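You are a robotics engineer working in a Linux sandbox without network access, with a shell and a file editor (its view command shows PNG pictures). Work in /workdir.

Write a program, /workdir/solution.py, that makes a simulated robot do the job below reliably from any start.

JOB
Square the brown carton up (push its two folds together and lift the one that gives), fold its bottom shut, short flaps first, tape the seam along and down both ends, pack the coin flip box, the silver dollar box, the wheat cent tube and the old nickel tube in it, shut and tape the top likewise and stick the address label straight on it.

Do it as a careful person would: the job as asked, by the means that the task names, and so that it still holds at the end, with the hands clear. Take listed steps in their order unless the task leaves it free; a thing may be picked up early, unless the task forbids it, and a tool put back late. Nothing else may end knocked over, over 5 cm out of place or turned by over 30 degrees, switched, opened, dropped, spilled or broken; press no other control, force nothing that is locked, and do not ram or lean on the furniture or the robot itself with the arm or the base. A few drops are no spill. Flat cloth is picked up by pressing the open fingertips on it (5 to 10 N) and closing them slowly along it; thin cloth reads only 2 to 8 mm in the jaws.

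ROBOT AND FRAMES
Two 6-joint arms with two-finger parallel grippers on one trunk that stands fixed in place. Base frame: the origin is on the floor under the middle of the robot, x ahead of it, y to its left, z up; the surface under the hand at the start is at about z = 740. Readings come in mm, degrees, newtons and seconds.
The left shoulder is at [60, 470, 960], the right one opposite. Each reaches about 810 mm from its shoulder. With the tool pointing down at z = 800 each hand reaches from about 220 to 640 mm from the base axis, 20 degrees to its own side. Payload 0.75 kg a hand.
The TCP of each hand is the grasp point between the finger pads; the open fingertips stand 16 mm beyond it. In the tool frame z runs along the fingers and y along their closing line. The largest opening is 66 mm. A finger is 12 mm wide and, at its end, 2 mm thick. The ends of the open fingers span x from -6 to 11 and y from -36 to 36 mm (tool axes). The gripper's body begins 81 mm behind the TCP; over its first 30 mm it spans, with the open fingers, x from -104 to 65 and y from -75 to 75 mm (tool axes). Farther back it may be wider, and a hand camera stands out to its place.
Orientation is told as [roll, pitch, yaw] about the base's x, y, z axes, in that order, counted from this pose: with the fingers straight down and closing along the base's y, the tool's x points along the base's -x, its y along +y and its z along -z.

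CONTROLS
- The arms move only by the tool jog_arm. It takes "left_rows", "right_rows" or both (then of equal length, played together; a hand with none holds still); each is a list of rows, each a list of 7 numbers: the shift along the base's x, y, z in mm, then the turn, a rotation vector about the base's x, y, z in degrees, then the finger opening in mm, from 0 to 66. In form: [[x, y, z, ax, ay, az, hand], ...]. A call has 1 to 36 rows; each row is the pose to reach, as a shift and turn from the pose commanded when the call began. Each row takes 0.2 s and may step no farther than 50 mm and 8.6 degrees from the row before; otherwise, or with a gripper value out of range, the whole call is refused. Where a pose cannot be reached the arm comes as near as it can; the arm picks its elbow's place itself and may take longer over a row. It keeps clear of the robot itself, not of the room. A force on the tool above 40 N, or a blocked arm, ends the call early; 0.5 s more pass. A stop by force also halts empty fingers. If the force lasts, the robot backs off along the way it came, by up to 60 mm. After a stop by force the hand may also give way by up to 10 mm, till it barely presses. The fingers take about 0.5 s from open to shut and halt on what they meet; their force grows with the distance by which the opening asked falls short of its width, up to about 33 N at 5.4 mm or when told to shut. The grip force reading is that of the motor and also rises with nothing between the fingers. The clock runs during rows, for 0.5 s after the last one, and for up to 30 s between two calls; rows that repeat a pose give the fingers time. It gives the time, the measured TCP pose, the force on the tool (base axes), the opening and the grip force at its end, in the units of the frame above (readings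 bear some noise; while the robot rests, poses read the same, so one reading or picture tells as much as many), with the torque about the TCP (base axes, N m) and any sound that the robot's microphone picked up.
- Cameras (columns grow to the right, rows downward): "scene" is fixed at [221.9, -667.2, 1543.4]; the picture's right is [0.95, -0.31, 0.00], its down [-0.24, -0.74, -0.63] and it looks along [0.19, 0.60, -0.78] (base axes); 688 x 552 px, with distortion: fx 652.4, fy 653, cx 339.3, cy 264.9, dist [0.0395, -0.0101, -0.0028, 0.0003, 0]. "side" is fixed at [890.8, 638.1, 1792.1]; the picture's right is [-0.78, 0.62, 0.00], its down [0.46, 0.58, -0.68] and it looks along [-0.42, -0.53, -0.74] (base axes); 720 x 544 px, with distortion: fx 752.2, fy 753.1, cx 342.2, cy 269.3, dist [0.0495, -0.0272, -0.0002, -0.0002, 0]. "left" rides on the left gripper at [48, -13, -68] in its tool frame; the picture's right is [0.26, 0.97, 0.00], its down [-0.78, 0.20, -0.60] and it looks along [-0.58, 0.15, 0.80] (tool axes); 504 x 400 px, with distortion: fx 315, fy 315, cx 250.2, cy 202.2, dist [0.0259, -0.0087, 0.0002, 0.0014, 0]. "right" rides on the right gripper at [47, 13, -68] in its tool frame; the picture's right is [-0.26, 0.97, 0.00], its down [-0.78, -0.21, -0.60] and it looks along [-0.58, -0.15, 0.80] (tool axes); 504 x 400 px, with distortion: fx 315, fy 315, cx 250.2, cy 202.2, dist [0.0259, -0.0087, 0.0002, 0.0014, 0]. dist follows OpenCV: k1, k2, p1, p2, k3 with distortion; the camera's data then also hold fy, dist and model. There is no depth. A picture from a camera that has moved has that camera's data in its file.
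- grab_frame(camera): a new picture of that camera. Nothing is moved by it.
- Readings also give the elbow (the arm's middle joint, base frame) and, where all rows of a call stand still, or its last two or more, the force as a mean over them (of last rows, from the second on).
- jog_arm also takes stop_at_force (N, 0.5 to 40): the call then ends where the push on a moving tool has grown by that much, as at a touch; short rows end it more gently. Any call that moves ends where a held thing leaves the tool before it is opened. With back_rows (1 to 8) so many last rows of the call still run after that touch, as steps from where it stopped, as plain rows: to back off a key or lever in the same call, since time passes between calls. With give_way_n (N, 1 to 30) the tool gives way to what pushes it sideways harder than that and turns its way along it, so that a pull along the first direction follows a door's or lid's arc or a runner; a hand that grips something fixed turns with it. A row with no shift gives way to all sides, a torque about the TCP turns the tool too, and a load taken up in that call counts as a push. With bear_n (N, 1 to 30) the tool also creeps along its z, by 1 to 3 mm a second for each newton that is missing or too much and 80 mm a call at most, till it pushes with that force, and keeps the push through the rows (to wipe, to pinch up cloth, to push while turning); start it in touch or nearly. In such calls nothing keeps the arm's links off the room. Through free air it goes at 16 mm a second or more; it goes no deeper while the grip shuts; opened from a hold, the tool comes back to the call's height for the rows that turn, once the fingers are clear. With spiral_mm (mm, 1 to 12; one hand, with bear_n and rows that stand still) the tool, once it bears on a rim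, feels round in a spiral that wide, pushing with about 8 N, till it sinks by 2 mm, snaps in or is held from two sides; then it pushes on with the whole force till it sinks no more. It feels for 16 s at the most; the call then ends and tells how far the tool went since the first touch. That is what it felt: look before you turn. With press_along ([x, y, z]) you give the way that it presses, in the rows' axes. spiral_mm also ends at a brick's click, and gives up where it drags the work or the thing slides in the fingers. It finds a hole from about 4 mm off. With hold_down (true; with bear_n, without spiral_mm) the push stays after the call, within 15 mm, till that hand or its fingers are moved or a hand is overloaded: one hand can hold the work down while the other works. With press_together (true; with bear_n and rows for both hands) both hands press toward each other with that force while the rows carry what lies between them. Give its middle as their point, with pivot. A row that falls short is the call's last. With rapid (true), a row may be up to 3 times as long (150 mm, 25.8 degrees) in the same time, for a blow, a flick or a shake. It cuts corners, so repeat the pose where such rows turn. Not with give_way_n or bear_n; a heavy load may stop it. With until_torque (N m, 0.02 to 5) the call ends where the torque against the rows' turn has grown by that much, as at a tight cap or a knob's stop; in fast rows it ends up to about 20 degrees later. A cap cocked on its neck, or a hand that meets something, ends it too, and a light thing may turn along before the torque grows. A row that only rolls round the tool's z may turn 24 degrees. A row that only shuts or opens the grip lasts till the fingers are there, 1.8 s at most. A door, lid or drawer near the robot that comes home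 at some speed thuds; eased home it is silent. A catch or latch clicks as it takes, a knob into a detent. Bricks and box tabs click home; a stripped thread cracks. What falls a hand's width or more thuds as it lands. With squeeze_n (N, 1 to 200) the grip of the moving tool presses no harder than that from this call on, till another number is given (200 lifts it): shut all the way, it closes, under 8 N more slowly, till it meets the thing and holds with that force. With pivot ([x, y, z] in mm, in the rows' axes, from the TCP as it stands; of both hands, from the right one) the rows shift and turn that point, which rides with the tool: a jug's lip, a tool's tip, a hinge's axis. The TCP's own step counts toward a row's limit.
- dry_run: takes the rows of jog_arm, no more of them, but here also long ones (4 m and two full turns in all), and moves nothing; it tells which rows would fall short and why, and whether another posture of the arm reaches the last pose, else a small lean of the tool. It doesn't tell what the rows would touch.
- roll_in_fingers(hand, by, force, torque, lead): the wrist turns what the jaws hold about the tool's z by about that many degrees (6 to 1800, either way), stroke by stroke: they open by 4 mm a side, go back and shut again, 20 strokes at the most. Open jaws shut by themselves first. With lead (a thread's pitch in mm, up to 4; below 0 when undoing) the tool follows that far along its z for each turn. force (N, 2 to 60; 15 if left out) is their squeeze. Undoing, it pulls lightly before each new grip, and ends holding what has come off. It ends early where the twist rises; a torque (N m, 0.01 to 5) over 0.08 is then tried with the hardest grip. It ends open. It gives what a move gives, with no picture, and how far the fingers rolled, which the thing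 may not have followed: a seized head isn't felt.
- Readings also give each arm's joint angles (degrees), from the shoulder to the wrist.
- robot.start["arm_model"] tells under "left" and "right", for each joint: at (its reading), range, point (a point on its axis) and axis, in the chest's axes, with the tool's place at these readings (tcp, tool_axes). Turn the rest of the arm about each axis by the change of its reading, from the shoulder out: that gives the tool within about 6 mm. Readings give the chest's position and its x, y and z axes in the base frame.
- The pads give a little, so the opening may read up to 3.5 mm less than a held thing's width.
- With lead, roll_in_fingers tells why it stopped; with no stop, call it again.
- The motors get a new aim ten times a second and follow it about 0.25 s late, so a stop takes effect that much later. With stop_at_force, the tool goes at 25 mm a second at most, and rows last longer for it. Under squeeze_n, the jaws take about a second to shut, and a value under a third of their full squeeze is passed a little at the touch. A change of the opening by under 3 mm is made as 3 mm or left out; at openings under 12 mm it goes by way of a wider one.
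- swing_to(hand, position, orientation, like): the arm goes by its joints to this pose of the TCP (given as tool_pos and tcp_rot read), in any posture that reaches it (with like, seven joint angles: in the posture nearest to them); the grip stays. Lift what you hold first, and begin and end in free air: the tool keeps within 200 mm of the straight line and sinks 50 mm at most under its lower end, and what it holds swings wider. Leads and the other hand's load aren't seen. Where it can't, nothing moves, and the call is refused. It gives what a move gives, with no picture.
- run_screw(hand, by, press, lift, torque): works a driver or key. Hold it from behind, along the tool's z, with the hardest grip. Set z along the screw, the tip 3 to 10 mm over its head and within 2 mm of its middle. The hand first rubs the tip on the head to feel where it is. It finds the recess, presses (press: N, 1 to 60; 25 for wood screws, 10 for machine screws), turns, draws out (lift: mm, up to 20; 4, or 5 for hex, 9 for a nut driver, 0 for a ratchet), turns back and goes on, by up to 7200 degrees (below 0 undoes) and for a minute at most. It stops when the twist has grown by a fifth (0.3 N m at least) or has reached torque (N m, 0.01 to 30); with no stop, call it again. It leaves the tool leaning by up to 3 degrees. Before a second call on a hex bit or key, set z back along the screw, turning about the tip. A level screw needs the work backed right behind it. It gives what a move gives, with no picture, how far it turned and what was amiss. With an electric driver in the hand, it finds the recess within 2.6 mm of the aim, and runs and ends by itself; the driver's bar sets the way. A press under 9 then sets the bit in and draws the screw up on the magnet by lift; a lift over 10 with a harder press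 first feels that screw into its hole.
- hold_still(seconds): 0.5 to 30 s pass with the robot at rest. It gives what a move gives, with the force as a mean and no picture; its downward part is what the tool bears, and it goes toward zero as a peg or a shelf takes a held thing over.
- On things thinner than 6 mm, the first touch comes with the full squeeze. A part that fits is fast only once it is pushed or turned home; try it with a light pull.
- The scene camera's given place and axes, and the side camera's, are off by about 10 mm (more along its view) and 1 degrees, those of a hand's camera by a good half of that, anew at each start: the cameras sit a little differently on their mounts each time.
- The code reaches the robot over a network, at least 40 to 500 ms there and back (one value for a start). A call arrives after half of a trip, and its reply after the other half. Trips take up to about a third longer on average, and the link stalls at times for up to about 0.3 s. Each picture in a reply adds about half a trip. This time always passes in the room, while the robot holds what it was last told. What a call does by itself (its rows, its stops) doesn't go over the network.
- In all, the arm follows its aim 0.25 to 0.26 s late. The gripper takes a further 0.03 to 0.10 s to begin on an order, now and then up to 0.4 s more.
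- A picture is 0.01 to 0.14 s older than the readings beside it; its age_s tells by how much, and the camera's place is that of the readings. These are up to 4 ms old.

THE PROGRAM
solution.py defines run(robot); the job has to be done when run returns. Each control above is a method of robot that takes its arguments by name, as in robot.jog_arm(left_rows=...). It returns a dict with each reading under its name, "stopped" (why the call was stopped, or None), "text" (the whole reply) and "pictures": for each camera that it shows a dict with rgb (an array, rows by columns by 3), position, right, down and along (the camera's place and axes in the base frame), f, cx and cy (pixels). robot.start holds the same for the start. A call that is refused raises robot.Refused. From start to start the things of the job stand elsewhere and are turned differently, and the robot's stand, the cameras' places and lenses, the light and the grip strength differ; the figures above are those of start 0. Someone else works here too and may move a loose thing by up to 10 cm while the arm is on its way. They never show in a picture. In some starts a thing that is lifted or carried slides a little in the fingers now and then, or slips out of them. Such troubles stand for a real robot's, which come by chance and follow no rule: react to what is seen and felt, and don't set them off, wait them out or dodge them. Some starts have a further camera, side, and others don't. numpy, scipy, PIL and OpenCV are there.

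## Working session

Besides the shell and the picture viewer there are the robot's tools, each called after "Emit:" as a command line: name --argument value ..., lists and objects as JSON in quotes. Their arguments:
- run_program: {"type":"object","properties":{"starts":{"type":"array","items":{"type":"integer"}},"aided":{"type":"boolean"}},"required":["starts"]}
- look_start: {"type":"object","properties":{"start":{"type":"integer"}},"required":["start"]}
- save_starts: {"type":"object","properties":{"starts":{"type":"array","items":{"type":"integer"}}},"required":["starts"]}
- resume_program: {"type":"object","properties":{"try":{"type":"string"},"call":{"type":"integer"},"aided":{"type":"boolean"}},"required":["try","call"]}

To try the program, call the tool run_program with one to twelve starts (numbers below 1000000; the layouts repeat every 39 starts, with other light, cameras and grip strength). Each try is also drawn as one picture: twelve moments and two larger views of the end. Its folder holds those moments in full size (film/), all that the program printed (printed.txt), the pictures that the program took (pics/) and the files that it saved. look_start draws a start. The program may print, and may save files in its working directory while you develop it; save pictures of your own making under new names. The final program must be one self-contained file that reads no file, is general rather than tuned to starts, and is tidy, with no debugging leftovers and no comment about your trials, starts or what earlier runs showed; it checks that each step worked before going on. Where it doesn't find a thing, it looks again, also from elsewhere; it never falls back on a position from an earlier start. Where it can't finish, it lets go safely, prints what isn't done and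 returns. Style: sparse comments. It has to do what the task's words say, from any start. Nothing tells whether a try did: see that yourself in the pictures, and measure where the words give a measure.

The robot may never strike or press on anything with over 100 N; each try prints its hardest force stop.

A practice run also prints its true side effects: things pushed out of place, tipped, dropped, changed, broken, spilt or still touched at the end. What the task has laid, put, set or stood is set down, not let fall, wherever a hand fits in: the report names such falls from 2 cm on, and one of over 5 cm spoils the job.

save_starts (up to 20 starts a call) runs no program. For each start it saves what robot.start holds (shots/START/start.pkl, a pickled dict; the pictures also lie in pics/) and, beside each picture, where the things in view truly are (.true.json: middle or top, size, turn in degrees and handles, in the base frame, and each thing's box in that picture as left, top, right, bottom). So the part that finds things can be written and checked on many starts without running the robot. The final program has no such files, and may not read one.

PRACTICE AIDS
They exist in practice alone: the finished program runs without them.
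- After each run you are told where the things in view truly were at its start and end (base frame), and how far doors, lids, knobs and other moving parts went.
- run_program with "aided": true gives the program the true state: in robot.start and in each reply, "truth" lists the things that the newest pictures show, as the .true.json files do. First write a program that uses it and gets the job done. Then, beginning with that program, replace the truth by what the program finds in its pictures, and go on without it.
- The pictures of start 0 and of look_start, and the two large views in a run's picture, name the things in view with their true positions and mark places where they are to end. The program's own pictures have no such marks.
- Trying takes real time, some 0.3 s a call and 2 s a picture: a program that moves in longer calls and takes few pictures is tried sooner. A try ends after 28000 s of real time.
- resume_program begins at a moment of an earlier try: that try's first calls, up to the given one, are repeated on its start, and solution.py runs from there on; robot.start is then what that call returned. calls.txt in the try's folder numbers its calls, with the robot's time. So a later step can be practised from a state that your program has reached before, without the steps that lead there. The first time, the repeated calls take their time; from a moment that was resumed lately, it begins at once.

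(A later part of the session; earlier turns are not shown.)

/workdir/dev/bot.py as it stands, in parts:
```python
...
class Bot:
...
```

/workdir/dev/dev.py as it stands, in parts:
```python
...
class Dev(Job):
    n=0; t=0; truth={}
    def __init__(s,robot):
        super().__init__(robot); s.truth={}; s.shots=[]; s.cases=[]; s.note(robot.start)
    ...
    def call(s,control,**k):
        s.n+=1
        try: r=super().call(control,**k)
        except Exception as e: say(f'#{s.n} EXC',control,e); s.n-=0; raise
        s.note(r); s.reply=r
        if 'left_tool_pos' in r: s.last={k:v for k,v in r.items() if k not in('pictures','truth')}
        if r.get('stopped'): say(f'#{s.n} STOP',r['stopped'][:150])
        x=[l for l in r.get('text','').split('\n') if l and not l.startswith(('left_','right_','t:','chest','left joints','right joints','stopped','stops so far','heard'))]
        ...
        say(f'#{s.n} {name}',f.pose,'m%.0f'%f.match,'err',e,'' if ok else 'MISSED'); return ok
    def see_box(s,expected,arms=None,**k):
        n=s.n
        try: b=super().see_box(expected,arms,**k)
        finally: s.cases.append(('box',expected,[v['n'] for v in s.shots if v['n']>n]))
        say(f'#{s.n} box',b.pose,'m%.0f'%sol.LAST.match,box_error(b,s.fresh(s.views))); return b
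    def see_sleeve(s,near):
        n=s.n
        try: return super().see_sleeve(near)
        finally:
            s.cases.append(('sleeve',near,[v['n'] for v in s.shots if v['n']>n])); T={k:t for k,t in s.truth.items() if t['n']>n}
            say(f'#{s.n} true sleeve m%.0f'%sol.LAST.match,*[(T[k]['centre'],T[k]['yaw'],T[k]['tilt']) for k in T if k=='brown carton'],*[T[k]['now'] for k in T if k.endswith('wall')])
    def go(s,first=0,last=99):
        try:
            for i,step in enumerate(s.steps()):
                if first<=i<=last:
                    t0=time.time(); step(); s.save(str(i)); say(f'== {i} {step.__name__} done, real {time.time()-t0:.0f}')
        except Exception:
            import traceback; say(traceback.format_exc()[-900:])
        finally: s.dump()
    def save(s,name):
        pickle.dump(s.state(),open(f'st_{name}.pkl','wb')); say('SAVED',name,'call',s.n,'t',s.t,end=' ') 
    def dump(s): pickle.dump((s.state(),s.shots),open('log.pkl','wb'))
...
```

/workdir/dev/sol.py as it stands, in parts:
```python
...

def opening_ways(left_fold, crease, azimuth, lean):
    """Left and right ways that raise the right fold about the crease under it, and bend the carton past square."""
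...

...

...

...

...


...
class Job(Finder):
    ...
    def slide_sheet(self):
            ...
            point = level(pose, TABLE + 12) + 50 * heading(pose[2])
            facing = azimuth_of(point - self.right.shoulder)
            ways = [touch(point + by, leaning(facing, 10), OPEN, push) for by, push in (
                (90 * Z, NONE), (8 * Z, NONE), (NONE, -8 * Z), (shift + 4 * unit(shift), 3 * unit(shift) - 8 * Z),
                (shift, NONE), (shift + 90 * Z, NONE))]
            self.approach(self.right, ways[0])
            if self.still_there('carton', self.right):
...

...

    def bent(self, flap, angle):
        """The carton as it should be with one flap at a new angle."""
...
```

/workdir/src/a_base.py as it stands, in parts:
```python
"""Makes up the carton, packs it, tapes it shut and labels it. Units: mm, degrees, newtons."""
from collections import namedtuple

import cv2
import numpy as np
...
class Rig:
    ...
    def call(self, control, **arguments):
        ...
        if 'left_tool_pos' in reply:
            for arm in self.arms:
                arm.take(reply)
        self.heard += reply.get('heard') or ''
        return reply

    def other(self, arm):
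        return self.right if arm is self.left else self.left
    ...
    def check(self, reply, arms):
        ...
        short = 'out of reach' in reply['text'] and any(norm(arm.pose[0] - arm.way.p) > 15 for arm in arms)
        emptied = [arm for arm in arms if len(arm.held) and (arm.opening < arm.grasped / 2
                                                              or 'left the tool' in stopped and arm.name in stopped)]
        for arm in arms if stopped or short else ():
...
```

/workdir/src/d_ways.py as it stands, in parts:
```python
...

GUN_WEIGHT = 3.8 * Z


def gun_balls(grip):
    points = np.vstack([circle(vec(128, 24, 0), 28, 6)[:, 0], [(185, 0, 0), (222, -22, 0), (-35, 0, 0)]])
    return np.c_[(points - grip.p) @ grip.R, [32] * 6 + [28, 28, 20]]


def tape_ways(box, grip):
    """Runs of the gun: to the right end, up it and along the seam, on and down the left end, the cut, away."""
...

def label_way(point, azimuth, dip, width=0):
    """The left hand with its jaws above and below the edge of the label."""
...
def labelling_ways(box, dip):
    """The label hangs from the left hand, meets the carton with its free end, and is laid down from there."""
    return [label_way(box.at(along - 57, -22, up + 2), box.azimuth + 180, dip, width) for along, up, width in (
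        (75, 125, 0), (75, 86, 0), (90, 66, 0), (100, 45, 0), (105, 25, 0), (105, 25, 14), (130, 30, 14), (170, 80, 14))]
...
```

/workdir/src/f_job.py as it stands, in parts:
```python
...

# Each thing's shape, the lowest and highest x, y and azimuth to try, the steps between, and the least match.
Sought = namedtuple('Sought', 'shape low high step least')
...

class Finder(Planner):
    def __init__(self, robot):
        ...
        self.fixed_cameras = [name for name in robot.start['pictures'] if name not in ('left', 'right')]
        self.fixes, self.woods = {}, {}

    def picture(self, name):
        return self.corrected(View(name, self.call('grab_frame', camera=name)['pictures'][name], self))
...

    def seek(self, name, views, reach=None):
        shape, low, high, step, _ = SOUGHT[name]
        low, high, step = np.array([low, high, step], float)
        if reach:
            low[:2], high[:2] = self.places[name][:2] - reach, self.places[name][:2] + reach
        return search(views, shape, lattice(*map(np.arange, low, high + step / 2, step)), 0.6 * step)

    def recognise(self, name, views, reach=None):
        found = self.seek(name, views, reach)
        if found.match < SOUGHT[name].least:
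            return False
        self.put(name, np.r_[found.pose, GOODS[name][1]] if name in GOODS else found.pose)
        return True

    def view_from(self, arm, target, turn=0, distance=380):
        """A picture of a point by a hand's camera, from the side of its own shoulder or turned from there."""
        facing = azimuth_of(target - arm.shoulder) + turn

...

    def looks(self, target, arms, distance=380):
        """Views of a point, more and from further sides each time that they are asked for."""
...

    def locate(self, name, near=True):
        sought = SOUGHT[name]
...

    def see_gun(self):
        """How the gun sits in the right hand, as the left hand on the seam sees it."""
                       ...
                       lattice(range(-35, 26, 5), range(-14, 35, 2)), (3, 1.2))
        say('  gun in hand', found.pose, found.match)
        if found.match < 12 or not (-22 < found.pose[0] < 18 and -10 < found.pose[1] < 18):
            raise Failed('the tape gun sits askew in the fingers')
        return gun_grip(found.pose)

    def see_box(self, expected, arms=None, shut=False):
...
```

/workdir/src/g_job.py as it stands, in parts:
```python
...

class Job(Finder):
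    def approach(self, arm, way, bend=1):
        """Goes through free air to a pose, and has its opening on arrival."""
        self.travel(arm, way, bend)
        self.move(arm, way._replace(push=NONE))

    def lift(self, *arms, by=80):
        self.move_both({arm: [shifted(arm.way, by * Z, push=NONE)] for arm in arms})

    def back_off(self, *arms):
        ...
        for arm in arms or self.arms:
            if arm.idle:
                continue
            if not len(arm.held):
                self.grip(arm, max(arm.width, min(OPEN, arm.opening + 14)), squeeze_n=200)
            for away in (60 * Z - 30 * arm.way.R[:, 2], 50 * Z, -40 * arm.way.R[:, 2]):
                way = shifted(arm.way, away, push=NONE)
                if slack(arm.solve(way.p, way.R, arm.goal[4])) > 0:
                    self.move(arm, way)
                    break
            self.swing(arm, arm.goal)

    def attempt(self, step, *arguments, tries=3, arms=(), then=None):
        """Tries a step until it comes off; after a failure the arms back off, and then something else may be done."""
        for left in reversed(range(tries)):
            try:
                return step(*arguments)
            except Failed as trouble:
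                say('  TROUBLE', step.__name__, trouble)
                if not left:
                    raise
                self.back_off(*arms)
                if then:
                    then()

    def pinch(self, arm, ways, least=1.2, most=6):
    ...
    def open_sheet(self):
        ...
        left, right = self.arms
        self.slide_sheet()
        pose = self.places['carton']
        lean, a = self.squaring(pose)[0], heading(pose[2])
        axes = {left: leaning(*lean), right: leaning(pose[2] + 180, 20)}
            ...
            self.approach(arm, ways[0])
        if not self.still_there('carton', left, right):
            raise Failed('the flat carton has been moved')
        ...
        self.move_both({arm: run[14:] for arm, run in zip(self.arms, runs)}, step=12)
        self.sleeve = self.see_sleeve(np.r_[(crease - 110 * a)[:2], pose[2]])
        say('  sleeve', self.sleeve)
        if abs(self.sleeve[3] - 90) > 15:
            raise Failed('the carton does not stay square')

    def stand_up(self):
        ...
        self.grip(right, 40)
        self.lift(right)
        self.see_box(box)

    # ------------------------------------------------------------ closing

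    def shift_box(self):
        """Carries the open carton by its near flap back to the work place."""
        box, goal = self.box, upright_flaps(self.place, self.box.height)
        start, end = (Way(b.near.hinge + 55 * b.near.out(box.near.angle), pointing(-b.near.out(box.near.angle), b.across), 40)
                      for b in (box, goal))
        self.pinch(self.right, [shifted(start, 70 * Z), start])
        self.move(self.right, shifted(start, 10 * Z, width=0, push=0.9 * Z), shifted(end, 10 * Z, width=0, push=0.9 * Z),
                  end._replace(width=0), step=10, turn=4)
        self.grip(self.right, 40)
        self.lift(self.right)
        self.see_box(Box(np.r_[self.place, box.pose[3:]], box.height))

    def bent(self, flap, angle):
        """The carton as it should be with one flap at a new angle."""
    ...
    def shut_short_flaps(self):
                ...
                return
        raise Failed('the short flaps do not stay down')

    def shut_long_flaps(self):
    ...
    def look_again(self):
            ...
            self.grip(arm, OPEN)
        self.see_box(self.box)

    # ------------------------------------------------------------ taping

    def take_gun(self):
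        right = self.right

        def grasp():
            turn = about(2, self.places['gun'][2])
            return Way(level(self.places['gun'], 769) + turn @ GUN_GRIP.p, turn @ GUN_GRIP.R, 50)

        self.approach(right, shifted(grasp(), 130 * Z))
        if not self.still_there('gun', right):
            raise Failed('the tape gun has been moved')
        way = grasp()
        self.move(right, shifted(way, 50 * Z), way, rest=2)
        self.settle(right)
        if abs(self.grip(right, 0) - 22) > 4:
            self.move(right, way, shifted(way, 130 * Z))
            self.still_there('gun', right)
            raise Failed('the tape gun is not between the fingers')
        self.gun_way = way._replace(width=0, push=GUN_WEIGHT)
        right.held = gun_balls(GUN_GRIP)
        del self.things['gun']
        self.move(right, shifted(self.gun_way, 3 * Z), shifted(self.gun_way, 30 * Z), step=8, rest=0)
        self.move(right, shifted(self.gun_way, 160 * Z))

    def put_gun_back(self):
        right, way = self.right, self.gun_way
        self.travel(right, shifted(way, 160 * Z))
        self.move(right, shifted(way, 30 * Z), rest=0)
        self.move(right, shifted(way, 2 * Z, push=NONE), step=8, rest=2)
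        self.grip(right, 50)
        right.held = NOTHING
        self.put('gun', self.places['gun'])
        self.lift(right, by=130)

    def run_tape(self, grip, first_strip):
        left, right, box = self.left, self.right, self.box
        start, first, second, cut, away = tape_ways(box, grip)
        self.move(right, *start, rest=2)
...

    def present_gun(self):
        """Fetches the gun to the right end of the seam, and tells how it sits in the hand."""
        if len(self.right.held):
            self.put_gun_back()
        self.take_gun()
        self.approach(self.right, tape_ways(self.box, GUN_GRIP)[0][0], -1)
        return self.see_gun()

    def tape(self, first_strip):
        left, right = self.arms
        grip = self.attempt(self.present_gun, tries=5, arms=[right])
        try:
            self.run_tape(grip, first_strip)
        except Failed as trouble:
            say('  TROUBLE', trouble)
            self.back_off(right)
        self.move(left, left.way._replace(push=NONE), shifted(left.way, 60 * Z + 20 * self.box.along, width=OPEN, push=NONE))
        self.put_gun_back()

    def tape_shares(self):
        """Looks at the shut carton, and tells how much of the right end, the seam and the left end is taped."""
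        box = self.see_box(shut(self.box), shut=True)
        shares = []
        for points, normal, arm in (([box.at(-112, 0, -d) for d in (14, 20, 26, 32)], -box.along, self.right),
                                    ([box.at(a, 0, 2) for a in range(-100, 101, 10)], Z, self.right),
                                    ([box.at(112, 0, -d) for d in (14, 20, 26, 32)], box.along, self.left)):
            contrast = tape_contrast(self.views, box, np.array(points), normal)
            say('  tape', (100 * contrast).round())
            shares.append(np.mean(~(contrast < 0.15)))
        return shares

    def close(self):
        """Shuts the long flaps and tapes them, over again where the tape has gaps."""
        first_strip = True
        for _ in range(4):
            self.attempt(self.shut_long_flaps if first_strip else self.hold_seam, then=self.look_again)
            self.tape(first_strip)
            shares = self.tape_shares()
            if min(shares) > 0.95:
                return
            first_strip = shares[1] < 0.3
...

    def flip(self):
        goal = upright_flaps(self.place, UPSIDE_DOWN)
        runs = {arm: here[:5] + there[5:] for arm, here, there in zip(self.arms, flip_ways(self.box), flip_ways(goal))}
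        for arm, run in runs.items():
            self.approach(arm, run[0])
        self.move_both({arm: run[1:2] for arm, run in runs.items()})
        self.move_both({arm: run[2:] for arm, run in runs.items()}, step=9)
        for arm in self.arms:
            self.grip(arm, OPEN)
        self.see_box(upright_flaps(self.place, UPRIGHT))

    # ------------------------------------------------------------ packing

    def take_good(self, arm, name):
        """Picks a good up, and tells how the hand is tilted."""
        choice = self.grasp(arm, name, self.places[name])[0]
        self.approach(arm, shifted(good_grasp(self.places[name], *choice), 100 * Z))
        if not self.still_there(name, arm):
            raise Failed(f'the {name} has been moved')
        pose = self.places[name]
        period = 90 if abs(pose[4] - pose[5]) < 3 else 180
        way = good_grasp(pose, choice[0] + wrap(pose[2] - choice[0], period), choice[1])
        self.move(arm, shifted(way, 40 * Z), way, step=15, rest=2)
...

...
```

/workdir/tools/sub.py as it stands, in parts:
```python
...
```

```bash
cd /workdir; cat > /tmp/e.py <<'E'
import sys; sys.path.insert(0,'/workdir/tools')
from sub import *
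F='src/f_job.py'
cut(F,"# Each thing's shape","class Finder",'''# A thing's shape, the lowest and highest x, y and azimuth to try, the steps between, the least match, and its size.
Sought = namedtuple('Sought', 'shape low high step least size', defaults=[()])
SOUGHT = {'table edge': Sought(lying(TABLE_EDGE), (100, 0, -8), (400, 0, 8), (4, 1, .5), 15),
          'leaflet': Sought(lying(LEAFLET), (480, -520, -40), (860, 150, 40), (12, 16, 4), 20),
          'carton': Sought(lying(FLAT), (280, -460, -140), (660, 60, -40), (10, 10, 4), 7),
          'gun': Sought(lying(GUN, 769), (180, -820, -70), (660, -250, 100), (14, 14, 10), 15),
          'feeder': Sought(lying(FEEDER), (400, -120, -70), (780, 420, 70), (10, 10, 10), 15),
          'board': Sought(lying(BOARD), (230, -80, 0), (600, 460, 172), (14, 14, 8), 10)}
FALLEN = {name: [Sought(lying(part), (180, -330, 0, 745), (640, 500, 340, 745), (12, 12, 20, 4), 14, size)
                 for size, part in faces(*GOODS[name])] for name in GOODS}
SOUGHT.update({name: ways[0]._replace(low=(180, -180, 0, 745), high=(640, 500, 160, 745)) for name, ways in FALLEN.items()})


''')
sub(F,"""        self.fixes, self.woods = {}, {}
""","""        self.fixes, self.woods = {}, {}
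        self.sought = {name: [sought] for name, sought in SOUGHT.items()}
""")
cut(F,"    def seek(","    def view_from",'''    def seek(self, name, views, reach=None):
        found = []
        for shape, low, high, step, _, size in self.sought[name]:
            low, high, step = np.array([low, high, step], float)
            if reach:
                low[:2], high[:2] = self.places[name][:2] - reach, self.places[name][:2] + reach
            best = search(views, shape, lattice(*map(np.arange, low, high + step / 2, step)), 0.6 * step)
            found.append(best._replace(pose=np.r_[best.pose, size]))
        return max(found, key=lambda f: f.match)

    def recognise(self, name, views, reach=None):
        found = self.seek(name, views, reach)
        if found.match >= SOUGHT[name].least:
            self.put(name, found.pose)
        return found.match >= SOUGHT[name].least

''')
cut(F,"    def looks(","    def locate",'''    def looks(self, target, arms, distance=380, right_turn=0):
        """Views of a point, more and from further sides each time that they are asked for."""
        views = []
        for turns, farther in (((-22, 22), 0), ((50, -50), 100), ((0, 75), 200)):
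            for arm in arms:
                for turn in turns[len(arms) - 1:]:
                    views += self.view_from(arm, target, turn * arm.side + right_turn * (arm is self.right),
                                            distance + farther + 150 * (arm is not arms[-1]))
            views += self.pictures()
            yield views

''')
cut(F,"    def see_sleeve(","    def see_gun",'''    def see_carton(self, stands=False):
        """Finds the carton as it lies, flat or opened, and tells instead whether it stands, if that may be."""
        middle = level(self.sleeve, TABLE + 75)
        self.things['carton'] = [block(level(middle, TABLE), self.sleeve[2], (330, 250, 160))]
        if stands:
            self.things['carton'].append(block(level(self.place, TABLE), 0, (330, 330, 250)))
        for i, views in enumerate(self.looks(middle, self.arms, 430)):
            shifts = np.arange(-50 - 50 * i, 51 + 50 * i, 10)
            found = search(views, sleeve, self.sleeve * (1, 1, 1, 0) + lattice(
                shifts, shifts, range(-12 - 8 * i, 13 + 8 * i, 4), range(2, 125, 6)), (6, 6, 2.5, 4))
            upright = stands and fit_box(views, upright_flaps(self.place, UPSIDE_DOWN), 140, False)
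            if upright and upright.match > max(found.match, LEAST_MATCH):
                self.note_box(upright.pose, UPSIDE_DOWN)
                return
            if found.pose[3] < 12 and self.recognise('carton', views):
                return self.note_flat()
            if found.match > LEAST_MATCH:
                x, y, azimuth, shear = self.sleeve = found.pose
                centre = vec(x, y, TABLE) + 75 * cos(shear) * heading(azimuth)
                self.places['carton'] = np.r_[(vec(x, y, 0) + 75 * heading(azimuth))[:2], azimuth]
                self.things['carton'] = [block(centre, azimuth, (224 + 150 * abs(cos(shear)), 246, 4 + 150 * sin(shear)))]
                return
        raise Failed('the carton is not to be seen')

    def note_flat(self):
        pose = self.places['carton']
        self.sleeve = np.r_[(level(pose) - 75 * heading(pose[2]))[:2], pose[2], 0]

    def note_box(self, pose, height):
        self.box = Box(pose, height)
        self.things['carton'] = [self.box.block]

''')
cut(F,"    def see_box(",None,'''    def see_box(self, expected, arms=None, taped=False):
        """The standing carton, sought round the place where it should be and with the flaps that it should have."""
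        self.things['carton'] = [expected.block]
        for i, views in enumerate(self.looks(expected.at(0, 0, -10), arms or self.arms, right_turn=62 * taped)):
            for reach in (40, 130)[i > 0:]:
                found = fit_box(views, expected, reach, taped)
                if found.match > LEAST_MATCH + 4 * (reach == 40) - i:
                    self.note_box(found.pose, expected.height)
                    return views
        raise Failed('the carton is not to be seen')

    def tape_shares(self):
        """Looks at the shut carton, and tells how much of the right end, the seam and the left end is taped."""
        views = self.see_box(shut(self.box), taped=True)
        box, shares = self.box, []
        for points, normal in (([box.at(-112, 0, -d) for d in (12, 17, 22, 27)], -box.along),
                               ([box.at(a, 0, 2) for a in range(-100, 101, 10)], Z),
                               ([box.at(112, 0, -d) for d in (12, 17, 22, 27)], box.along)):
            tint = tape_tint(views, box, np.array(points), normal)
            say('  tape', (100 * tint).round())
            shares.append(np.mean(~(tint < 0.17)))
        return shares

    def seen_inside(self, name):
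        """Whether the right hand, from above the open carton, sees a good's colour in it."""
        view = self.picture('right')
        opening = np.array([self.box.at(a, b) for a, b in lattice(range(-100, 101, 4), range(-68, 69, 4))])
        say('  inside', name, np.sum(view.colour(GOODS[name][0], 1)[view.pixels(opening)] > 25))
        return np.sum(view.colour(GOODS[name][0], 1)[view.pixels(opening)] > 25) >= 4

    def label_on_feeder(self):
        pose = self.places['feeder']
        spots = level(pose, TABLE + 75) + lattice((-10, 15, 40), (-34, 34), [0]) @ about(2, pose[2]).T
        white = [view.colour('white', 1)[view.pixels(spots)].mean() for view in self.pictures(self.left)]
        say('  label on feeder', white)
        return max(white) > 30

    def see_label(self):
        """Where the label lies on the carton (along, across and turn), or None unless it lies flat."""
        views, box = self.see_box(self.box, taped=True), self.box
        found = search(views, lying(LABEL, box.height + 3), np.r_[box.pose[:3]] + lattice(
            range(-70, 71, 7), range(-70, 71, 7), range(-40, 41, 8)), (4, 4, 4))
        off = level(found.pose - box.pose[:3])
        say('  label', off @ box.along, off @ box.across, found.pose[2] - box.azimuth, found.match)
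        return vec(off @ box.along, off @ box.across, found.pose[2] - box.azimuth) if found.match > 20 else None


LEAST_MATCH = 11


def fit_box(views, expected, reach, taped):
    shape, loose = standing(expected.height, taped), vec(1, 1, 1, 1, *[not taped] * 4)
    shifts = np.arange(-reach, reach + 1, 10)
    grid = expected.pose + lattice(shifts, shifts, np.arange(-reach, reach + 1, 10) / 2, *[[0]] * 5)
    pose = search(views, shape, grid, vec(6, 6, 3, 3, 4, 4, 4, 4) * loose, keep=2).pose
    for i in () if taped else range(4, 8):
        scan = np.tile(pose, (64, 1))
        scan[:, i] = np.linspace(-30, 159, 64)
        pose = scan[scores(views, shape, scan, 2).argmax()]
    return search(views, shape, pose[None], vec(2, 2, 1, 1.5, 2, 2, 2, 2) * loose, keep=1)


def tape_tint(views, box, points, normal):
    """How much more orange the carton is at points of the seam than beside them; nan where unseen."""
    tint = np.full(len(points), np.nan)
    for view in views:
        rows, columns = view.pixels(points[:, None] + vec(-14, -8, 8, 14, -44, -38, 38, 44)[:, None] * box.across)
        colour = np.log(cv2.GaussianBlur(view.rgb, (0, 0), 0.8)[rows, columns] + 10.0)
        seen = view.clear[rows, columns].all(1) & (unit(view.eye - points) @ normal > 0.3)
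        red, _, blue = (np.median(colour[:, :4], 1) - np.median(colour[:, 4:], 1)).T
        tint = np.fmax(tint, np.where(seen, (red - blue) * (red > -0.3), np.nan))
    return tint
''')

G='src/g_job.py'
sub(G,"""class Job(Finder):
""","""class Job(Finder):
    def __init__(self, robot):
        super().__init__(robot)
        self.place = self.sleeve = self.box = self.gun_home = None
        self.taken = {}  # for each arm: what it holds, the way to put that back, and its weight
        self.doubts = []

""",
"""            if arm.idle:
                continue
            if not len(arm.held):
                self.grip(arm, max(arm.width, min(OPEN, arm.opening + 14)), squeeze_n=200)
            for away in (60 * Z - 30 * arm.way.R[:, 2], 50 * Z, -40 * arm.way.R[:, 2]):
                way = shifted(arm.way, away, push=NONE)
                if slack(arm.solve(way.p, way.R, arm.goal[4])) > 0:
                    self.move(arm, way)
                    break
            self.swing(arm, arm.goal)
""","""            if arm.idle:
                continue
            with suppress(Failed):
                if not len(arm.held):
                    self.grip(arm, max(arm.width, min(OPEN, arm.opening + 14)), squeeze_n=200)
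            for away in (60 * Z - 30 * arm.way.R[:, 2], 50 * Z, -40 * arm.way.R[:, 2]):
                with suppress(Failed):
                    self.move(arm, shifted(arm.way, away, push=NONE))
                    break
            with suppress(Failed):
                self.swing(arm, arm.goal)
            arm.idle = not len(arm.held)
        for arm in arms or self.arms:
            with suppress(Failed):
                if arm.idle:
                    self.park(arm)
                    self.grip(arm, OPEN)
                    arm.idle = True
""",
"""        for left in reversed(range(tries)):
            try:
                return step(*arguments)
            except Failed as trouble:
                say('  TROUBLE', step.__name__, trouble)
                if not left:
                    raise
                self.back_off(*arms)
                if then:
                    then()
""","""        for count in range(1, tries + 1):
            try:
                if count > 1 and then:
                    then()
                return step(*arguments)
            except Failed as trouble:
                say('  TROUBLE', step.__name__, trouble)
                if count == tries:
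                    raise
                self.back_off(*arms)

    def hold(self, arm, name, way, balls, weight):
        arm.held, arm.grasped = balls, arm.opening
        self.taken[arm] = name, way, weight
        del self.things[name]

    def set_down(self, arm, pose=None, way=None):
        \"\"\"Sets what a hand holds down with a pose, or where it was taken from.\"\"\"
        name, back, weight = self.taken[arm]
        way, height = way or back, 160 if name == 'gun' else 90
        self.travel(arm, shifted(way, height * Z))
        self.move(arm, shifted(way, 22 * Z, width=0, push=weight), rest=0)
        self.move(arm, shifted(way, Z, width=0), step=8, rest=2)
        arm.held = NOTHING
        self.put(name, self.places[name] if pose is None else pose)
        self.grip(arm, way.width)
        self.lift(arm, by=0.6 * height + 40)

    def let_go(self):
        self.back_off()
        for arm in self.arms:
            with suppress(Failed):
                if len(arm.held):
                    self.set_down(arm)
                self.park(arm)
""",
"""        self.slide_sheet()
        pose = self.places['carton']
""","""        flat = self.sleeve[3] == 0
        if flat:
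            self.slide_sheet()
            self.note_flat()
        pose = self.places['carton']
""",
"if not self.still_there('carton', left, right):","if flat and not self.still_there('carton', left, right):",
"""        self.sleeve = self.see_sleeve(np.r_[(crease - 110 * a)[:2], pose[2]])
        say('  sleeve', self.sleeve)
        if abs(self.sleeve[3] - 90) > 15:
            raise Failed('the carton does not stay square')
""","""        self.sleeve = np.r_[(crease - 110 * a)[:2], pose[2], 90]
        self.see_carton()
""",
"""        self.lift(right)
        self.see_box(box)

    # ------------------------------------------------------------ closing
""","""        self.lift(right)
        self.see_box(box)

    def square_up(self):
        def go_on():
            if not self.box and self.sleeve[3] < 70:
                self.open_sheet()
                if self.sleeve[3] < 70:
                    raise Failed('the carton does not stay square')
            if not self.box:
                self.stand_up()

        self.place = self.work_place()[0]
        self.note_flat()
        self.attempt(go_on, tries=7, then=lambda: self.see_carton(stands=self.sleeve[3] >= 70))

    # ------------------------------------------------------------ closing
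""",
"""        raise Failed('the short flaps do not stay down')
""","""        if min(self.box.pose[4:6]) < 45:
            raise Failed('the short flaps do not stay down')
""",
"""        for arm in self.arms:
            self.grip(arm, OPEN)
        self.see_box(self.box)

    # ------------------------------------------------------------ taping
""","""        self.see_box(self.box)

    # ------------------------------------------------------------ taping
""")
cut(G,"    def take_gun(","    def run_tape",'''    def take_gun(self):
        right = self.right
        self.approach(right, shifted(gun_grasp(self.places['gun']), 130 * Z))
        if not self.still_there('gun', right):
            self.gun_home = self.places['gun']
            raise Failed('the tape gun has been moved')
        if self.gun_home is None:
            self.gun_home = self.places['gun']
        way = gun_grasp(self.places['gun'])
        self.move(right, shifted(way, 50 * Z), way, rest=2)
        self.settle(right)
        if abs(self.grip(right, 0) - 22) > 4:
            self.move(right, way, shifted(way, 130 * Z))
            raise Failed('the tape gun is not between the fingers')
        self.hold(right, 'gun', gun_grasp(self.gun_home), gun_balls(GUN_GRIP), GUN_WEIGHT)
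        self.slide = 0
        way = way._replace(width=0, push=GUN_WEIGHT)
        self.move(right, shifted(way, 3 * Z), shifted(way, 30 * Z), step=8, rest=0)
        self.move(right, shifted(way, 160 * Z))

    def put_gun_back(self):
        """Lays the gun where it belongs, from the hand or from wherever it has fallen."""
        right, home = self.right, self.gun_home
        if 'gun' not in self.things and not len(right.held):
            self.places['gun'] = np.r_[right.pose[0][:2], home[2]]
            self.locate('gun')
        for _ in range(3):
            if len(right.held):
                self.set_down(right, home, shifted(gun_grasp(home), self.slide * heading(home[2])))
                self.still_there('gun', right)
            off = self.places['gun'] - home
            if norm(off[:2]) < 25 and abs(wrap(off[2])) < 12:
                return
            self.take_gun()

''')
cut(G,"    def present_gun(","    def flip(",'''    def present_gun(self):
        """Fetches the gun to the right end of the seam, and tells how it sits in the hand."""
        if 'gun' not in self.things:
            self.put_gun_back()
        self.take_gun()
        self.approach(self.right, tape_ways(self.box, GUN_GRIP)[0][0], -1)
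        found = self.see_gun()
        self.slide = found.pose[0] * (found.match > 5)
        if found.match < 12 or not (-22 < found.pose[0] < 18 and -10 < found.pose[1] < 18):
            raise Failed('the tape gun sits askew in the fingers')
        return gun_grip(found.pose)

    def tape(self, first_strip):
        """Lays a strip over the seam that the left hand holds, and tells whether tape was heard to run off."""
        left, right = self.arms
        grip = self.attempt(self.present_gun, tries=6, arms=[right])
        try:
            self.run_tape(grip, first_strip)
        except Failed as trouble:
            say('  TROUBLE', trouble)
            self.back_off(right)
        laid = self.heard.count('rip') >= 3
        self.move(left, left.way._replace(push=NONE), shifted(left.way, 60 * Z + 20 * self.box.along, width=OPEN, push=NONE))
        left.idle = True
        self.attempt(self.put_gun_back, arms=[right])
        return laid

    def close(self):
        """Shuts the flaps and tapes them, over again where the tape has gaps."""
        self.attempt(self.shut_short_flaps, tries=4, then=self.look_again)
        held = False
        for _ in range(4):
            self.attempt(self.hold_seam if held else self.shut_long_flaps, tries=4, then=self.look_again)
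            shares = self.tape_shares() if self.tape(not held) or held else (0, 0, 0)
            if min(shares) > 0.7 and shares[1] > 0.9:
                return
            held = shares[1] > 0.3
            if not held:
                self.look_again()
        if not held:
            raise Failed('the tape does not hold the flaps')
        self.doubts.append('the tape may have gaps')

''')
sub(F,'''        say('  gun in hand', found.pose, found.match)
        if found.match < 12 or not (-22 < found.pose[0] < 18 and -10 < found.pose[1] < 18):
            raise Failed('the tape gun sits askew in the fingers')
        return gun_grip(found.pose)
''','''        say('  gun in hand', found.pose, found.match)
        return found
''')
cut(G,"    def flip(",None,'''    def flip(self):
        if self.box.height == UPRIGHT:
            return
        goal = upright_flaps(self.place, UPSIDE_DOWN)
        runs = {arm: here[:5] + there[5:] for arm, here, there in zip(self.arms, flip_ways(self.box), flip_ways(goal))}
        for arm, run in runs.items():
            self.approach(arm, run[0])
        self.move_both({arm: run[1:2] for arm, run in runs.items()})
        self.move_both({arm: run[2:] for arm, run in runs.items()}, step=9)
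        self.move_both({arm: [arm.way._replace(width=OPEN)] for arm in self.arms}, rest=2)
        self.see_box(upright_flaps(self.place, UPRIGHT))

    def see_which_way_up(self):
        try:
            self.see_box(self.box, taped=True)
        except Failed:
            self.see_box(upright_flaps(self.place, UPRIGHT))

    def turn_over(self):
        self.attempt(self.flip, tries=4, then=self.see_which_way_up)

    # ------------------------------------------------------------ packing

    def take_good(self, arm, name):
        choice = self.grasp(arm, name, self.places[name])[0]
        self.approach(arm, shifted(good_grasp(self.places[name], *choice), 100 * Z))
        if not self.still_there(name, arm):
            raise Failed(f'the {name} has been moved')
        pose = self.places[name]
        period = 90 if abs(pose[4] - pose[5]) < 3 else 180
        way = good_grasp(pose, choice[0] + wrap(pose[2] - choice[0], period), choice[1])
        self.move(arm, shifted(way, 40 * Z), way, step=15, rest=2)
        self.settle(arm)
        if abs(self.grip(arm, 0) - pose[5] + 1) > 3.5:
            self.move(arm, way, shifted(way, 100 * Z))
            self.still_there(name, arm)
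            raise Failed(f'the {name} is not between the fingers')
        middle = level(pose, pose[3] + pose[6] / 2)
        self.hold(arm, name, way, np.array([np.r_[(middle + s * heading(pose[2]) - way.p) @ way.R, pose[5] * 0.6]
                                            for s in (pose[4] - pose[5]) * vec(-.5, 0, .5)]), Z)
        self.move(arm, shifted(way, 90 * Z, width=0, push=Z))

    def hand_over(self, name):
        """The left hand sets a good down where the right one reaches it."""
        left = self.left
        if not len(left.held):
            self.take_good(left, name)
        tilt = np.arccos(min(1, -self.taken[left][1].R[2, 2])) / DEG
        pose = self.handover_place(name, tilt)[0]
        self.set_down(left, pose, good_grasp(pose, *self.grasp(left, name, pose, [tilt])[0]))
        left.idle = True

    def over_carton(self, way):
        return shifted(way, (TABLE + 225 - way.p[2]) * Z)

    def lower_in(self, name, along, base):
        right, size = self.right, self.places[name][4:]
        way = packing_way(self.box, size, along, base)
        self.travel(right, self.over_carton(way))
        self.move(right, self.over_carton(way), shifted(way, 30 * Z))
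        self.move(right, way, step=10, rest=2)
        right.held = NOTHING
        self.grip(right, min(OPEN, size[1] + 9))
        self.move(right, self.over_carton(way)._replace(width=None, push=NONE), rest=2)

    def strayed(self, name):
        """Whether a good that has left the hand lies outside the carton."""
        self.approach(self.right, self.over_carton(packing_way(self.box, (0, 0, 0), 0, 0))._replace(width=OPEN))
        if self.seen_inside(name):
            return False
        self.sought[name] = FALLEN[name]
        try:
            self.locate(name)
        except Failed:
            self.doubts.append(f'the {name} is not to be seen in the carton')
            return False
        if self.gaps(level(self.places[name], TABLE + 20)[None], [n for n in self.things if n != 'carton']) > 0:
            return True
        del self.things[name]
        return False

    def pack_good(self, name, along, base):
        left, right = self.arms
        if name not in self.things and not len(left.held) and not len(right.held) and not self.strayed(name):
            return
        try:
            if not len(right.held):
                eases = [self.grasp(arm, name, self.places[name])[1] for arm in self.arms]
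                if len(left.held) or eases[1] < min(0.5, eases[0]):
                    right.idle = True
                    self.hand_over(name)
                self.take_good(right, name)
            self.lower_in(name, along, base)
        except Slipped:
            self.places[name][:2] = (left if right.idle else right).pose[0][:2]
            raise
        if not self.seen_inside(name):
            raise Failed(f'the {name} is not seen in the carton')

    def pack(self):
        if self.out_of_place():
            self.attempt(self.shift_box, then=self.look_again)
        tubes, flip_box, dollar_box = list(GOODS)[:2], 'coin flip box', 'silver dollar box'
        for name, along in zip(tubes + [flip_box], (-48, 48, 0)):
            self.attempt(self.pack_good, name, along, 0, tries=7, then=self.look_again)
        self.attempt(self.pack_good, dollar_box, 0, self.places[flip_box][6], tries=7, then=self.look_again)
        self.grip(self.right, OPEN)
        self.see_box(self.box)

    # ------------------------------------------------------------ labelling

    def take_label(self):
        left = self.left

        def at(inward, up, width):
            pose = self.places['feeder']
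            return label_way(level(pose, TABLE + 75 + up) + (inward - 57) * heading(pose[2]), pose[2], 30, width)

        self.approach(left, at(-55, 70, 36))
        if not self.still_there('feeder', left):
            raise Failed('the label feeder has been moved')
        self.move(left, at(-44, 8, 36), at(3, 6, 36), step=12, rest=2)
        self.move(left, at(3, 10, 20), at(3, 14, 0), rest=3)
        self.move(left, at(3, 33, 0), at(3, 78, 0), at(-34, 138, 0), step=6, rest=3)
        if self.label_on_feeder():
            raise Failed('the label has stayed on the feeder')

    def dab(self, alongs, across):
        self.approach(self.right, shifted(dab_ways(self.box, alongs[0], across)[0], 50 * Z))
        for along in alongs:
            ways = dab_ways(self.box, along, across)
            self.move(self.right, *ways, step=15, rest=2)
            self.move(self.right, ways[0], rest=0)
        self.lift(self.right)

    def lay_label(self):
        """The left hand lays the label down, and lets go of it once the right one holds its far end."""
        left, right, box = self.left, self.right, self.box
        ways = labelling_ways(box, self.labelling(box)[0])
        self.travel(left, ways[0], rest=3)
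        self.move(left, *ways[1:5], step=5, rest=2)
        dab = dab_ways(box, -38, LABEL_ACROSS)
        self.approach(right, shifted(dab[0], 80 * Z))
        self.move(right, *dab, step=12, rest=2)
        self.move(left, ways[5], rest=2)
        self.move(left, *ways[6:], step=6)
        self.move(right, dab[0])

    def label(self):
        self.park(self.right)
        self.attempt(self.take_label, tries=4, arms=[self.left])
        try:
            self.lay_label()
        except Failed as trouble:
            say('  TROUBLE', trouble)
            self.back_off()
        place = vec(0, LABEL_ACROSS, 0)
        for alongs in ((-15, 8, 28, 48), (-48, -24, 0, 24, 48)):
            self.park(self.left)
            self.attempt(self.dab, place[0] + vec(*alongs), place[1])
            self.move_both({arm: [arm.way._replace(width=OPEN)] for arm in self.arms})
            seen = self.see_label()
            if seen is not None and norm(seen[:2] - place[:2]) < 12:
                break
            place = place if seen is None else seen
        if seen is None or abs(seen[2]) > 8:
            raise Failed('the label does not lie flat and straight on the carton')

    def steps(self):
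        return [('finding the things', self.survey), ('squaring the carton up', self.square_up),
                ('shutting and taping the bottom', self.close), ('turning the carton over', self.turn_over),
                ('packing the goods', self.pack), ('shutting and taping the top', self.close),
                ('sticking the label on', self.label), ('clearing the hands', self.park)]


def run(robot):
    job = Job(robot)
    steps = job.steps()
    for i, (_, step) in enumerate(steps):
        try:
            step()
        except Failed as trouble:
            job.let_go()
            print(f'Stopped, as {trouble}. Not done:', ', '.join(words for words, _ in steps[i:]))
            break
    for doubt in job.doubts:
        print(f'Not confirmed: {doubt}')
''')
sub('src/a_base.py',"from collections import namedtuple\n","from collections import namedtuple\nfrom contextlib import suppress\n")
sub('src/d_ways.py',"GUN_WEIGHT = 3.8 * Z\n\n\n","""GUN_WEIGHT = 3.8 * Z


def gun_grasp(pose):
    turn = about(2, pose[2])
    return Way(level(pose, 769) + turn @ GUN_GRIP.p, turn @ GUN_GRIP.R, 50)


""","def label_way(","LABEL_ACROSS = -24\n\n\ndef label_way(","along - 57, -22,","along - 57, LABEL_ACROSS,")
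D='dev/dev.py'
cut(D,"    def see_box(","    def save(",'''    def see_box(s,expected,arms=None,**k):
        n=s.n
        try: V=super().see_box(expected,arms,**k)
        except Failed: say(f'#{s.n} box MISSED',sol.LAST.pose,'m%.0f'%sol.LAST.match,s.truth.get('brown carton')); raise
        finally: s.cases.append(('box',expected,[v['n'] for v in s.shots if v['n']>n],k))
        say(f'#{s.n} box',s.box.pose,'m%.0f'%sol.LAST.match,box_error(s.box,s.fresh(V))); return V
    def see_carton(s,**k):
        n=s.n; near=s.sleeve
        try: return super().see_carton(**k)
        finally:
            s.cases.append(('sleeve',near,[v['n'] for v in s.shots if v['n']>n])); T={k:t for k,t in s.truth.items() if t['n']>n}
            say(f'#{s.n} sleeve',s.sleeve,'true m%.0f'%sol.LAST.match,*[(T[k]['centre'],T[k]['yaw'],T[k]['tilt']) for k in T if k=='brown carton'],*[T[k]['now'] for k in T if k.endswith('wall')])
    def go(s,first=0,last=99):
        try:
            for i,(_,step) in enumerate(s.steps()):
                if first<=i<=last:
                    t0=time.time(); step(); s.save(str(i)); say(f'== {i} {step.__name__} done, real {time.time()-t0:.0f}')
        except Exception:
            import traceback; say(traceback.format_exc()[-700:])
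        finally: s.dump(); say('doubts',s.doubts,'times',{k:np.round(v).tolist() for k,v in s.times.items()})
''')
sub(D,"""        try: r=super().call(control,**k)
""","""        t0,t1=time.time(),s.t
        try: r=super().call(control,**k)
""","""        s.note(r); s.reply=r
""","""        s.note(r); s.reply=r
        s.times[control]=s.times.get(control,0)+vec(1,time.time()-t0,s.t-t1,len(k.get('left_rows') or k.get('right_rows') or ())*.2)
""","    n=0; t=0; truth={}\n","    n=0; t=0; truth={}; times={}\n")
E
python3 /tmp/e.py && python3 tools/build.py && cat > /tmp/a.py <<'E'
import sys; sys.path.insert(0,'/workdir/dev')
import os; os.chdir('/tmp')
from dev import *
j,V=load('/workdir/runs/080_start0')
for ns in ((535,537,538,539),(586,589,590,591),(535,537,538)):
    W=[v for v in V if v.n in ns]; e=[c for c in j.cases if c[0]=='box'][0][1]
    t=time.time(); f=fit_box(W,e,40,True); b=Box(f.pose,e.height); print(f,time.time()-t,box_error(b,j.fresh(W)))
    t=time.time(); f=fit_box(W,e,130,True); print(f,time.time()-t)
    for points, normal in (([b.at(-112, 0, -d) for d in (12, 17, 22, 27)], -b.along),([b.at(a, 0, 2) for a in range(-100, 101, 10)], Z),([b.at(112, 0, -d) for d in (12, 17, 22, 27)], b.along)):
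        print((100*tape_tint(W,b,np.array(points),normal)).round())
    f=search(W, lying(LABEL, b.height + 3), np.r_[b.pose[:3]] + lattice(range(-70, 71, 7), range(-70, 71, 7), range(-40, 41, 8)), (4, 4, 4)); print('label',f)
pose=j.places['feeder']; spots = level(pose, TABLE + 75) + lattice((-10, 15, 40), (-34, 34), [0]) @ about(2, pose[2]).T
for ns in ((544,545,546),(553,554,555)): print([v.colour('white',1)[v.pixels(spots)].mean() for v in V if v.n in ns])
E
python3 /tmp/a.py
```

```text
2153 lines
Found(pose=array([ 417.4, -162.5,  131.8,   88.2,   90. ,   90. ,   90. ,   90. ]), score=np.float32(28641.0), match=np.float32(39.39615)) 1.540233850479126 true l90(2,-3,0) r90(5,-4,0) n90(3,-2,0) f90(4,-5,0)
Found(pose=array([ 417.4, -162.5,  131.8,   88.2,   90. ,   90. ,   90. ,   90. ]), score=np.float32(28641.0), match=np.float32(39.39615)) 1.1997573375701904
[nan nan nan nan]
[89. 85. 85. 84. 85. 84. 85. 85. 84. 83. 82. 83. 82. 82. 80. 80. 80. 79. 81. 81. 80.]
[60. 59. 58. 57.]
label Found(pose=array([ 497.2, -158.8,  132. ]), score=np.float32(5132.0), match=np.float32(17.337837))
Found(pose=array([ 415.5, -161.8,  131.9,   88.1,   90. ,   90. ,   90. ,   90. ]), score=np.float32(15103.0), match=np.float32(21.637535)) 1.5613164901733398 true l90(2,-2,0) r90(6,-5,0) n90(3,-2,0) f90(5,-5,0)
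Found(pose=array([ 415.5, -161.8,  131.9,   88.1,   90. ,   90. ,   90. ,   90. ]), score=np.float32(15103.0), match=np.float32(21.637535)) 1.1664378643035889
[nan nan nan nan]
[ 84.  82.  79.  79.  69. -35. -37. -32. -42. -37. -36. -42. -41. -26. -26. -42.  48.  79.  83.  84.  84.]
[59. 59. 58. 59.]
label Found(pose=array([ 418. , -158.8,  131.8]), score=np.float32(16182.0), match=np.float32(58.630436))
Found(pose=array([ 416.8, -162. ,  131.7,   87.8,   90. ,   90. ,   90. ,   90. ]), score=np.float32(22368.0), match=np.float32(41.653633)) 0.4154019355773926 true l90(2,-2,0) r90(6,-4,0) n90(3,-2,0) f90(5,-5,0)
Found(pose=array([ 416.8, -162. ,  131.7,   87.8,   90. ,   90. ,   90. ,   90. ]), score=np.float32(22368.0), match=np.float32(41.653633)) 0.9648880958557129
[nan nan nan nan]
[87. 85. 85. 85. 86. 84. 85. 85. 84. 84. 82. 83. 82. 81. 80. 80. 79. 78. 78. 78. 78.]
[60. 58. 57. 57.]
label Found(pose=array([ 497. , -159.3,  131.9]), score=np.float32(4427.0), match=np.float32(19.94144))
[np.float64(74.33333333333333), np.float64(66.0), np.float64(71.33333333333333)]
[np.float64(-12.5), np.float64(-24.833333333333332), np.float64(-20.166666666666668)]
```

```bash
cd /workdir; cat > /tmp/e.py <<'E'
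import sys; sys.path.insert(0,'/workdir/tools')
from sub import *
F='src/f_job.py'; G='src/g_job.py'
sub(F,"if found.match > 20 else None","if found.match > 35 else None",
"    def tape_shares(",'''    def check_box(self, *arms, taped=False):
        """Raises if the cameras, from where they are, see the carton elsewhere than before."""
        found = fit_box(self.pictures(*arms), self.box, 120, taped)
        say('  check box', found.pose, found.match)
        if found.match > LEAST_MATCH and norm((found.pose - self.box.pose)[:3] * (1, 1, 2)) > 12:
            self.note_box(found.pose, self.box.height)
            raise Failed('the carton has been moved')

    def tape_shares(''')
sub('src/d_ways.py',"def opening_ways(",'''def dragging_ways(point, shift, facing, force):
    return [touch(point + by, leaning(facing, 10), OPEN, push) for by, push in (
        (90 * Z, NONE), (8 * Z, NONE), (NONE, -force * Z), (shift + 4 * unit(shift), force * (0.4 * unit(shift) - Z)),
        (shift, NONE), (shift + 90 * Z, NONE))]


def opening_ways(''')
sub(G,"""            facing = azimuth_of(point - self.right.shoulder)
            ways = [touch(point + by, leaning(facing, 10), OPEN, push) for by, push in (
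                (90 * Z, NONE), (8 * Z, NONE), (NONE, -8 * Z), (shift + 4 * unit(shift), 3 * unit(shift) - 8 * Z),
                (shift, NONE), (shift + 90 * Z, NONE))]
""","""            ways = dragging_ways(point, shift, azimuth_of(point - self.right.shoulder), 8)
""",
"""                if arm.idle:
                    self.park(arm)
""","""                if arm.idle and not len(arm.held):
                    self.park(arm)
""",
"    def bent(",'''    def drag_box(self):
        """Draws the taped carton back to the work place under the right fingertips, if it stands far from it."""
        for _ in range(3):
            shift = level(self.place - self.box.pose[:3])
            if norm(shift) < 30:
                return
            point = self.box.at(0, 0, 2) - 25 * unit(shift)
            ways = dragging_ways(point, shift, azimuth_of(point - self.right.shoulder), 14)
            self.approach(self.right, ways[0])
            self.move(self.right, *ways[1:], step=12)
            self.see_box(Box(self.box.pose + np.r_[shift, [0] * 5], self.box.height), taped=True)

    def bent(''',
"""        if self.box.height == UPRIGHT:
            return
""","""        if self.box.height == UPRIGHT:
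            return
        self.drag_box()
""",
"""        self.travel(right, self.over_carton(way))
""","""        self.travel(right, self.over_carton(way), rest=1)
        self.check_box()
""",
"""    def pack(self):
        if self.out_of_place():
            self.attempt(self.shift_box, then=self.look_again)
""","""    def make_ready(self):
        self.look_again()
        if self.out_of_place():
            for arm in self.arms:
                if len(arm.held):
                    self.set_down(arm)
            self.shift_box()

    def pack(self):
        if self.out_of_place():
            self.attempt(self.shift_box, then=self.look_again)
""","along, 0, tries=7, then=self.look_again)","along, 0, tries=7, then=self.make_ready)",
"[6], tries=7, then=self.look_again)","[6], tries=7, then=self.make_ready)",
"""            raise Failed('the label has stayed on the feeder')
""","""            raise Failed('the label has stayed on the feeder')
        self.hold(left, 'label', at(-20, 4, 36), np.array([(0, -30, 55, 40)]), NONE)
""",
"        del self.things[name]\n\n    def set_down","        self.things.pop(name, None)\n\n    def set_down",
"        self.put(name, self.places[name] if pose is None else pose)\n","        if name in self.places:\n            self.put(name, self.places[name] if pose is None else pose)\n",
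"""        left, right, box = self.left, self.right, self.box
        ways = labelling_ways(box, self.labelling(box)[0])
        self.travel(left, ways[0], rest=3)
        self.move(left, *ways[1:5], step=5, rest=2)
""","""        if not len(self.left.held):
            return
        self.drag_box()
        left, right, box = self.left, self.right, self.box
        ways = labelling_ways(box, self.labelling(box)[0])
        self.park(right)
        self.travel(left, ways[0], rest=3)
        self.check_box(right, taped=True)
        self.move(left, *ways[1:5], step=5, rest=2)
        left.held = NOTHING
""",
"""        try:
            self.lay_label()
        except Failed as trouble:
            say('  TROUBLE', trouble)
            self.back_off()
""","""        self.attempt(self.lay_label, then=lambda: self.see_box(self.box, [self.right], taped=True))
""")
sub('src/a_base.py',"arm.opening < arm.grasped / 2\n","arm.opening < arm.grasped / 2 - 2\n")
E
python3 /tmp/e.py && python3 tools/build.py && python3 -m pyflakes dev/sol.py 2>/dev/null | grep -v say; cat > tools/full.sh <<'E'
cd /workdir; python3 tools/build.py
cat > solution.py <<X
import sys; sys.path.insert(0,'/workdir/dev')
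from dev import *
def run(robot):
    j=Dev(robot); ${3:-pass}; j.go(${1:-0},${2:-99})
X
E
sh tools/full.sh; timeout 550 python3 tools/tplan.py 2 3 4 5 6 7 9 13
```

```text
2190 lines
2190 lines
2 [ 458. -171.  132.] 7999995- 9969 79889999 30 | slide [ 0. 45.] yaw -92.0 0.55 [45. 18.] 0.55 0 0.95 t 13 2
3 [ 413. -171.  117.] 59989999 -999 59939996 45 | slide [-90. -15.] yaw -110.0 0.12 [45. 34.] 0.12 -15 0.45 t 10 2
4 [ 428. -156.  117.] 99979599 5959 99939999 45 | slide [-30. -60.] yaw -85.0 0.84 [45. 18.] 0.84 0 0.95 t 9 1
5 [ 428. -156.  117.] 99979599 5996 99939999 45 | slide [0. 0.] yaw -94.0 0.36 [45. 18.] 0.36 0 0.95 t 6 2
6 [ 428. -156.  117.] 99979599 5990 99939999 45 | slide [0. 0.] yaw -72.0 0.67 [ 0. 18.] 0.67 0 1.00 t 7 0
7 [ 428. -156.  117.] 99979599 5999 99939999 45 | slide [0. 0.] yaw -103.0 0.54 [30. 34.] 0.54 0 0.95 t 7 0
9 [ 428. -156.  117.] 29979599 5959 29939999 45 | slide [30. 15.] yaw -93.0 0.10 [45. 18.] 0.43 0 0.95 t 6 2
13 [ 428. -156.  117.] 99979599 5959 99939998 45 | slide [-30. -75.] yaw -108.0 0.57 [45. 34.] 0.57 -15 0.95 t 7 2
```

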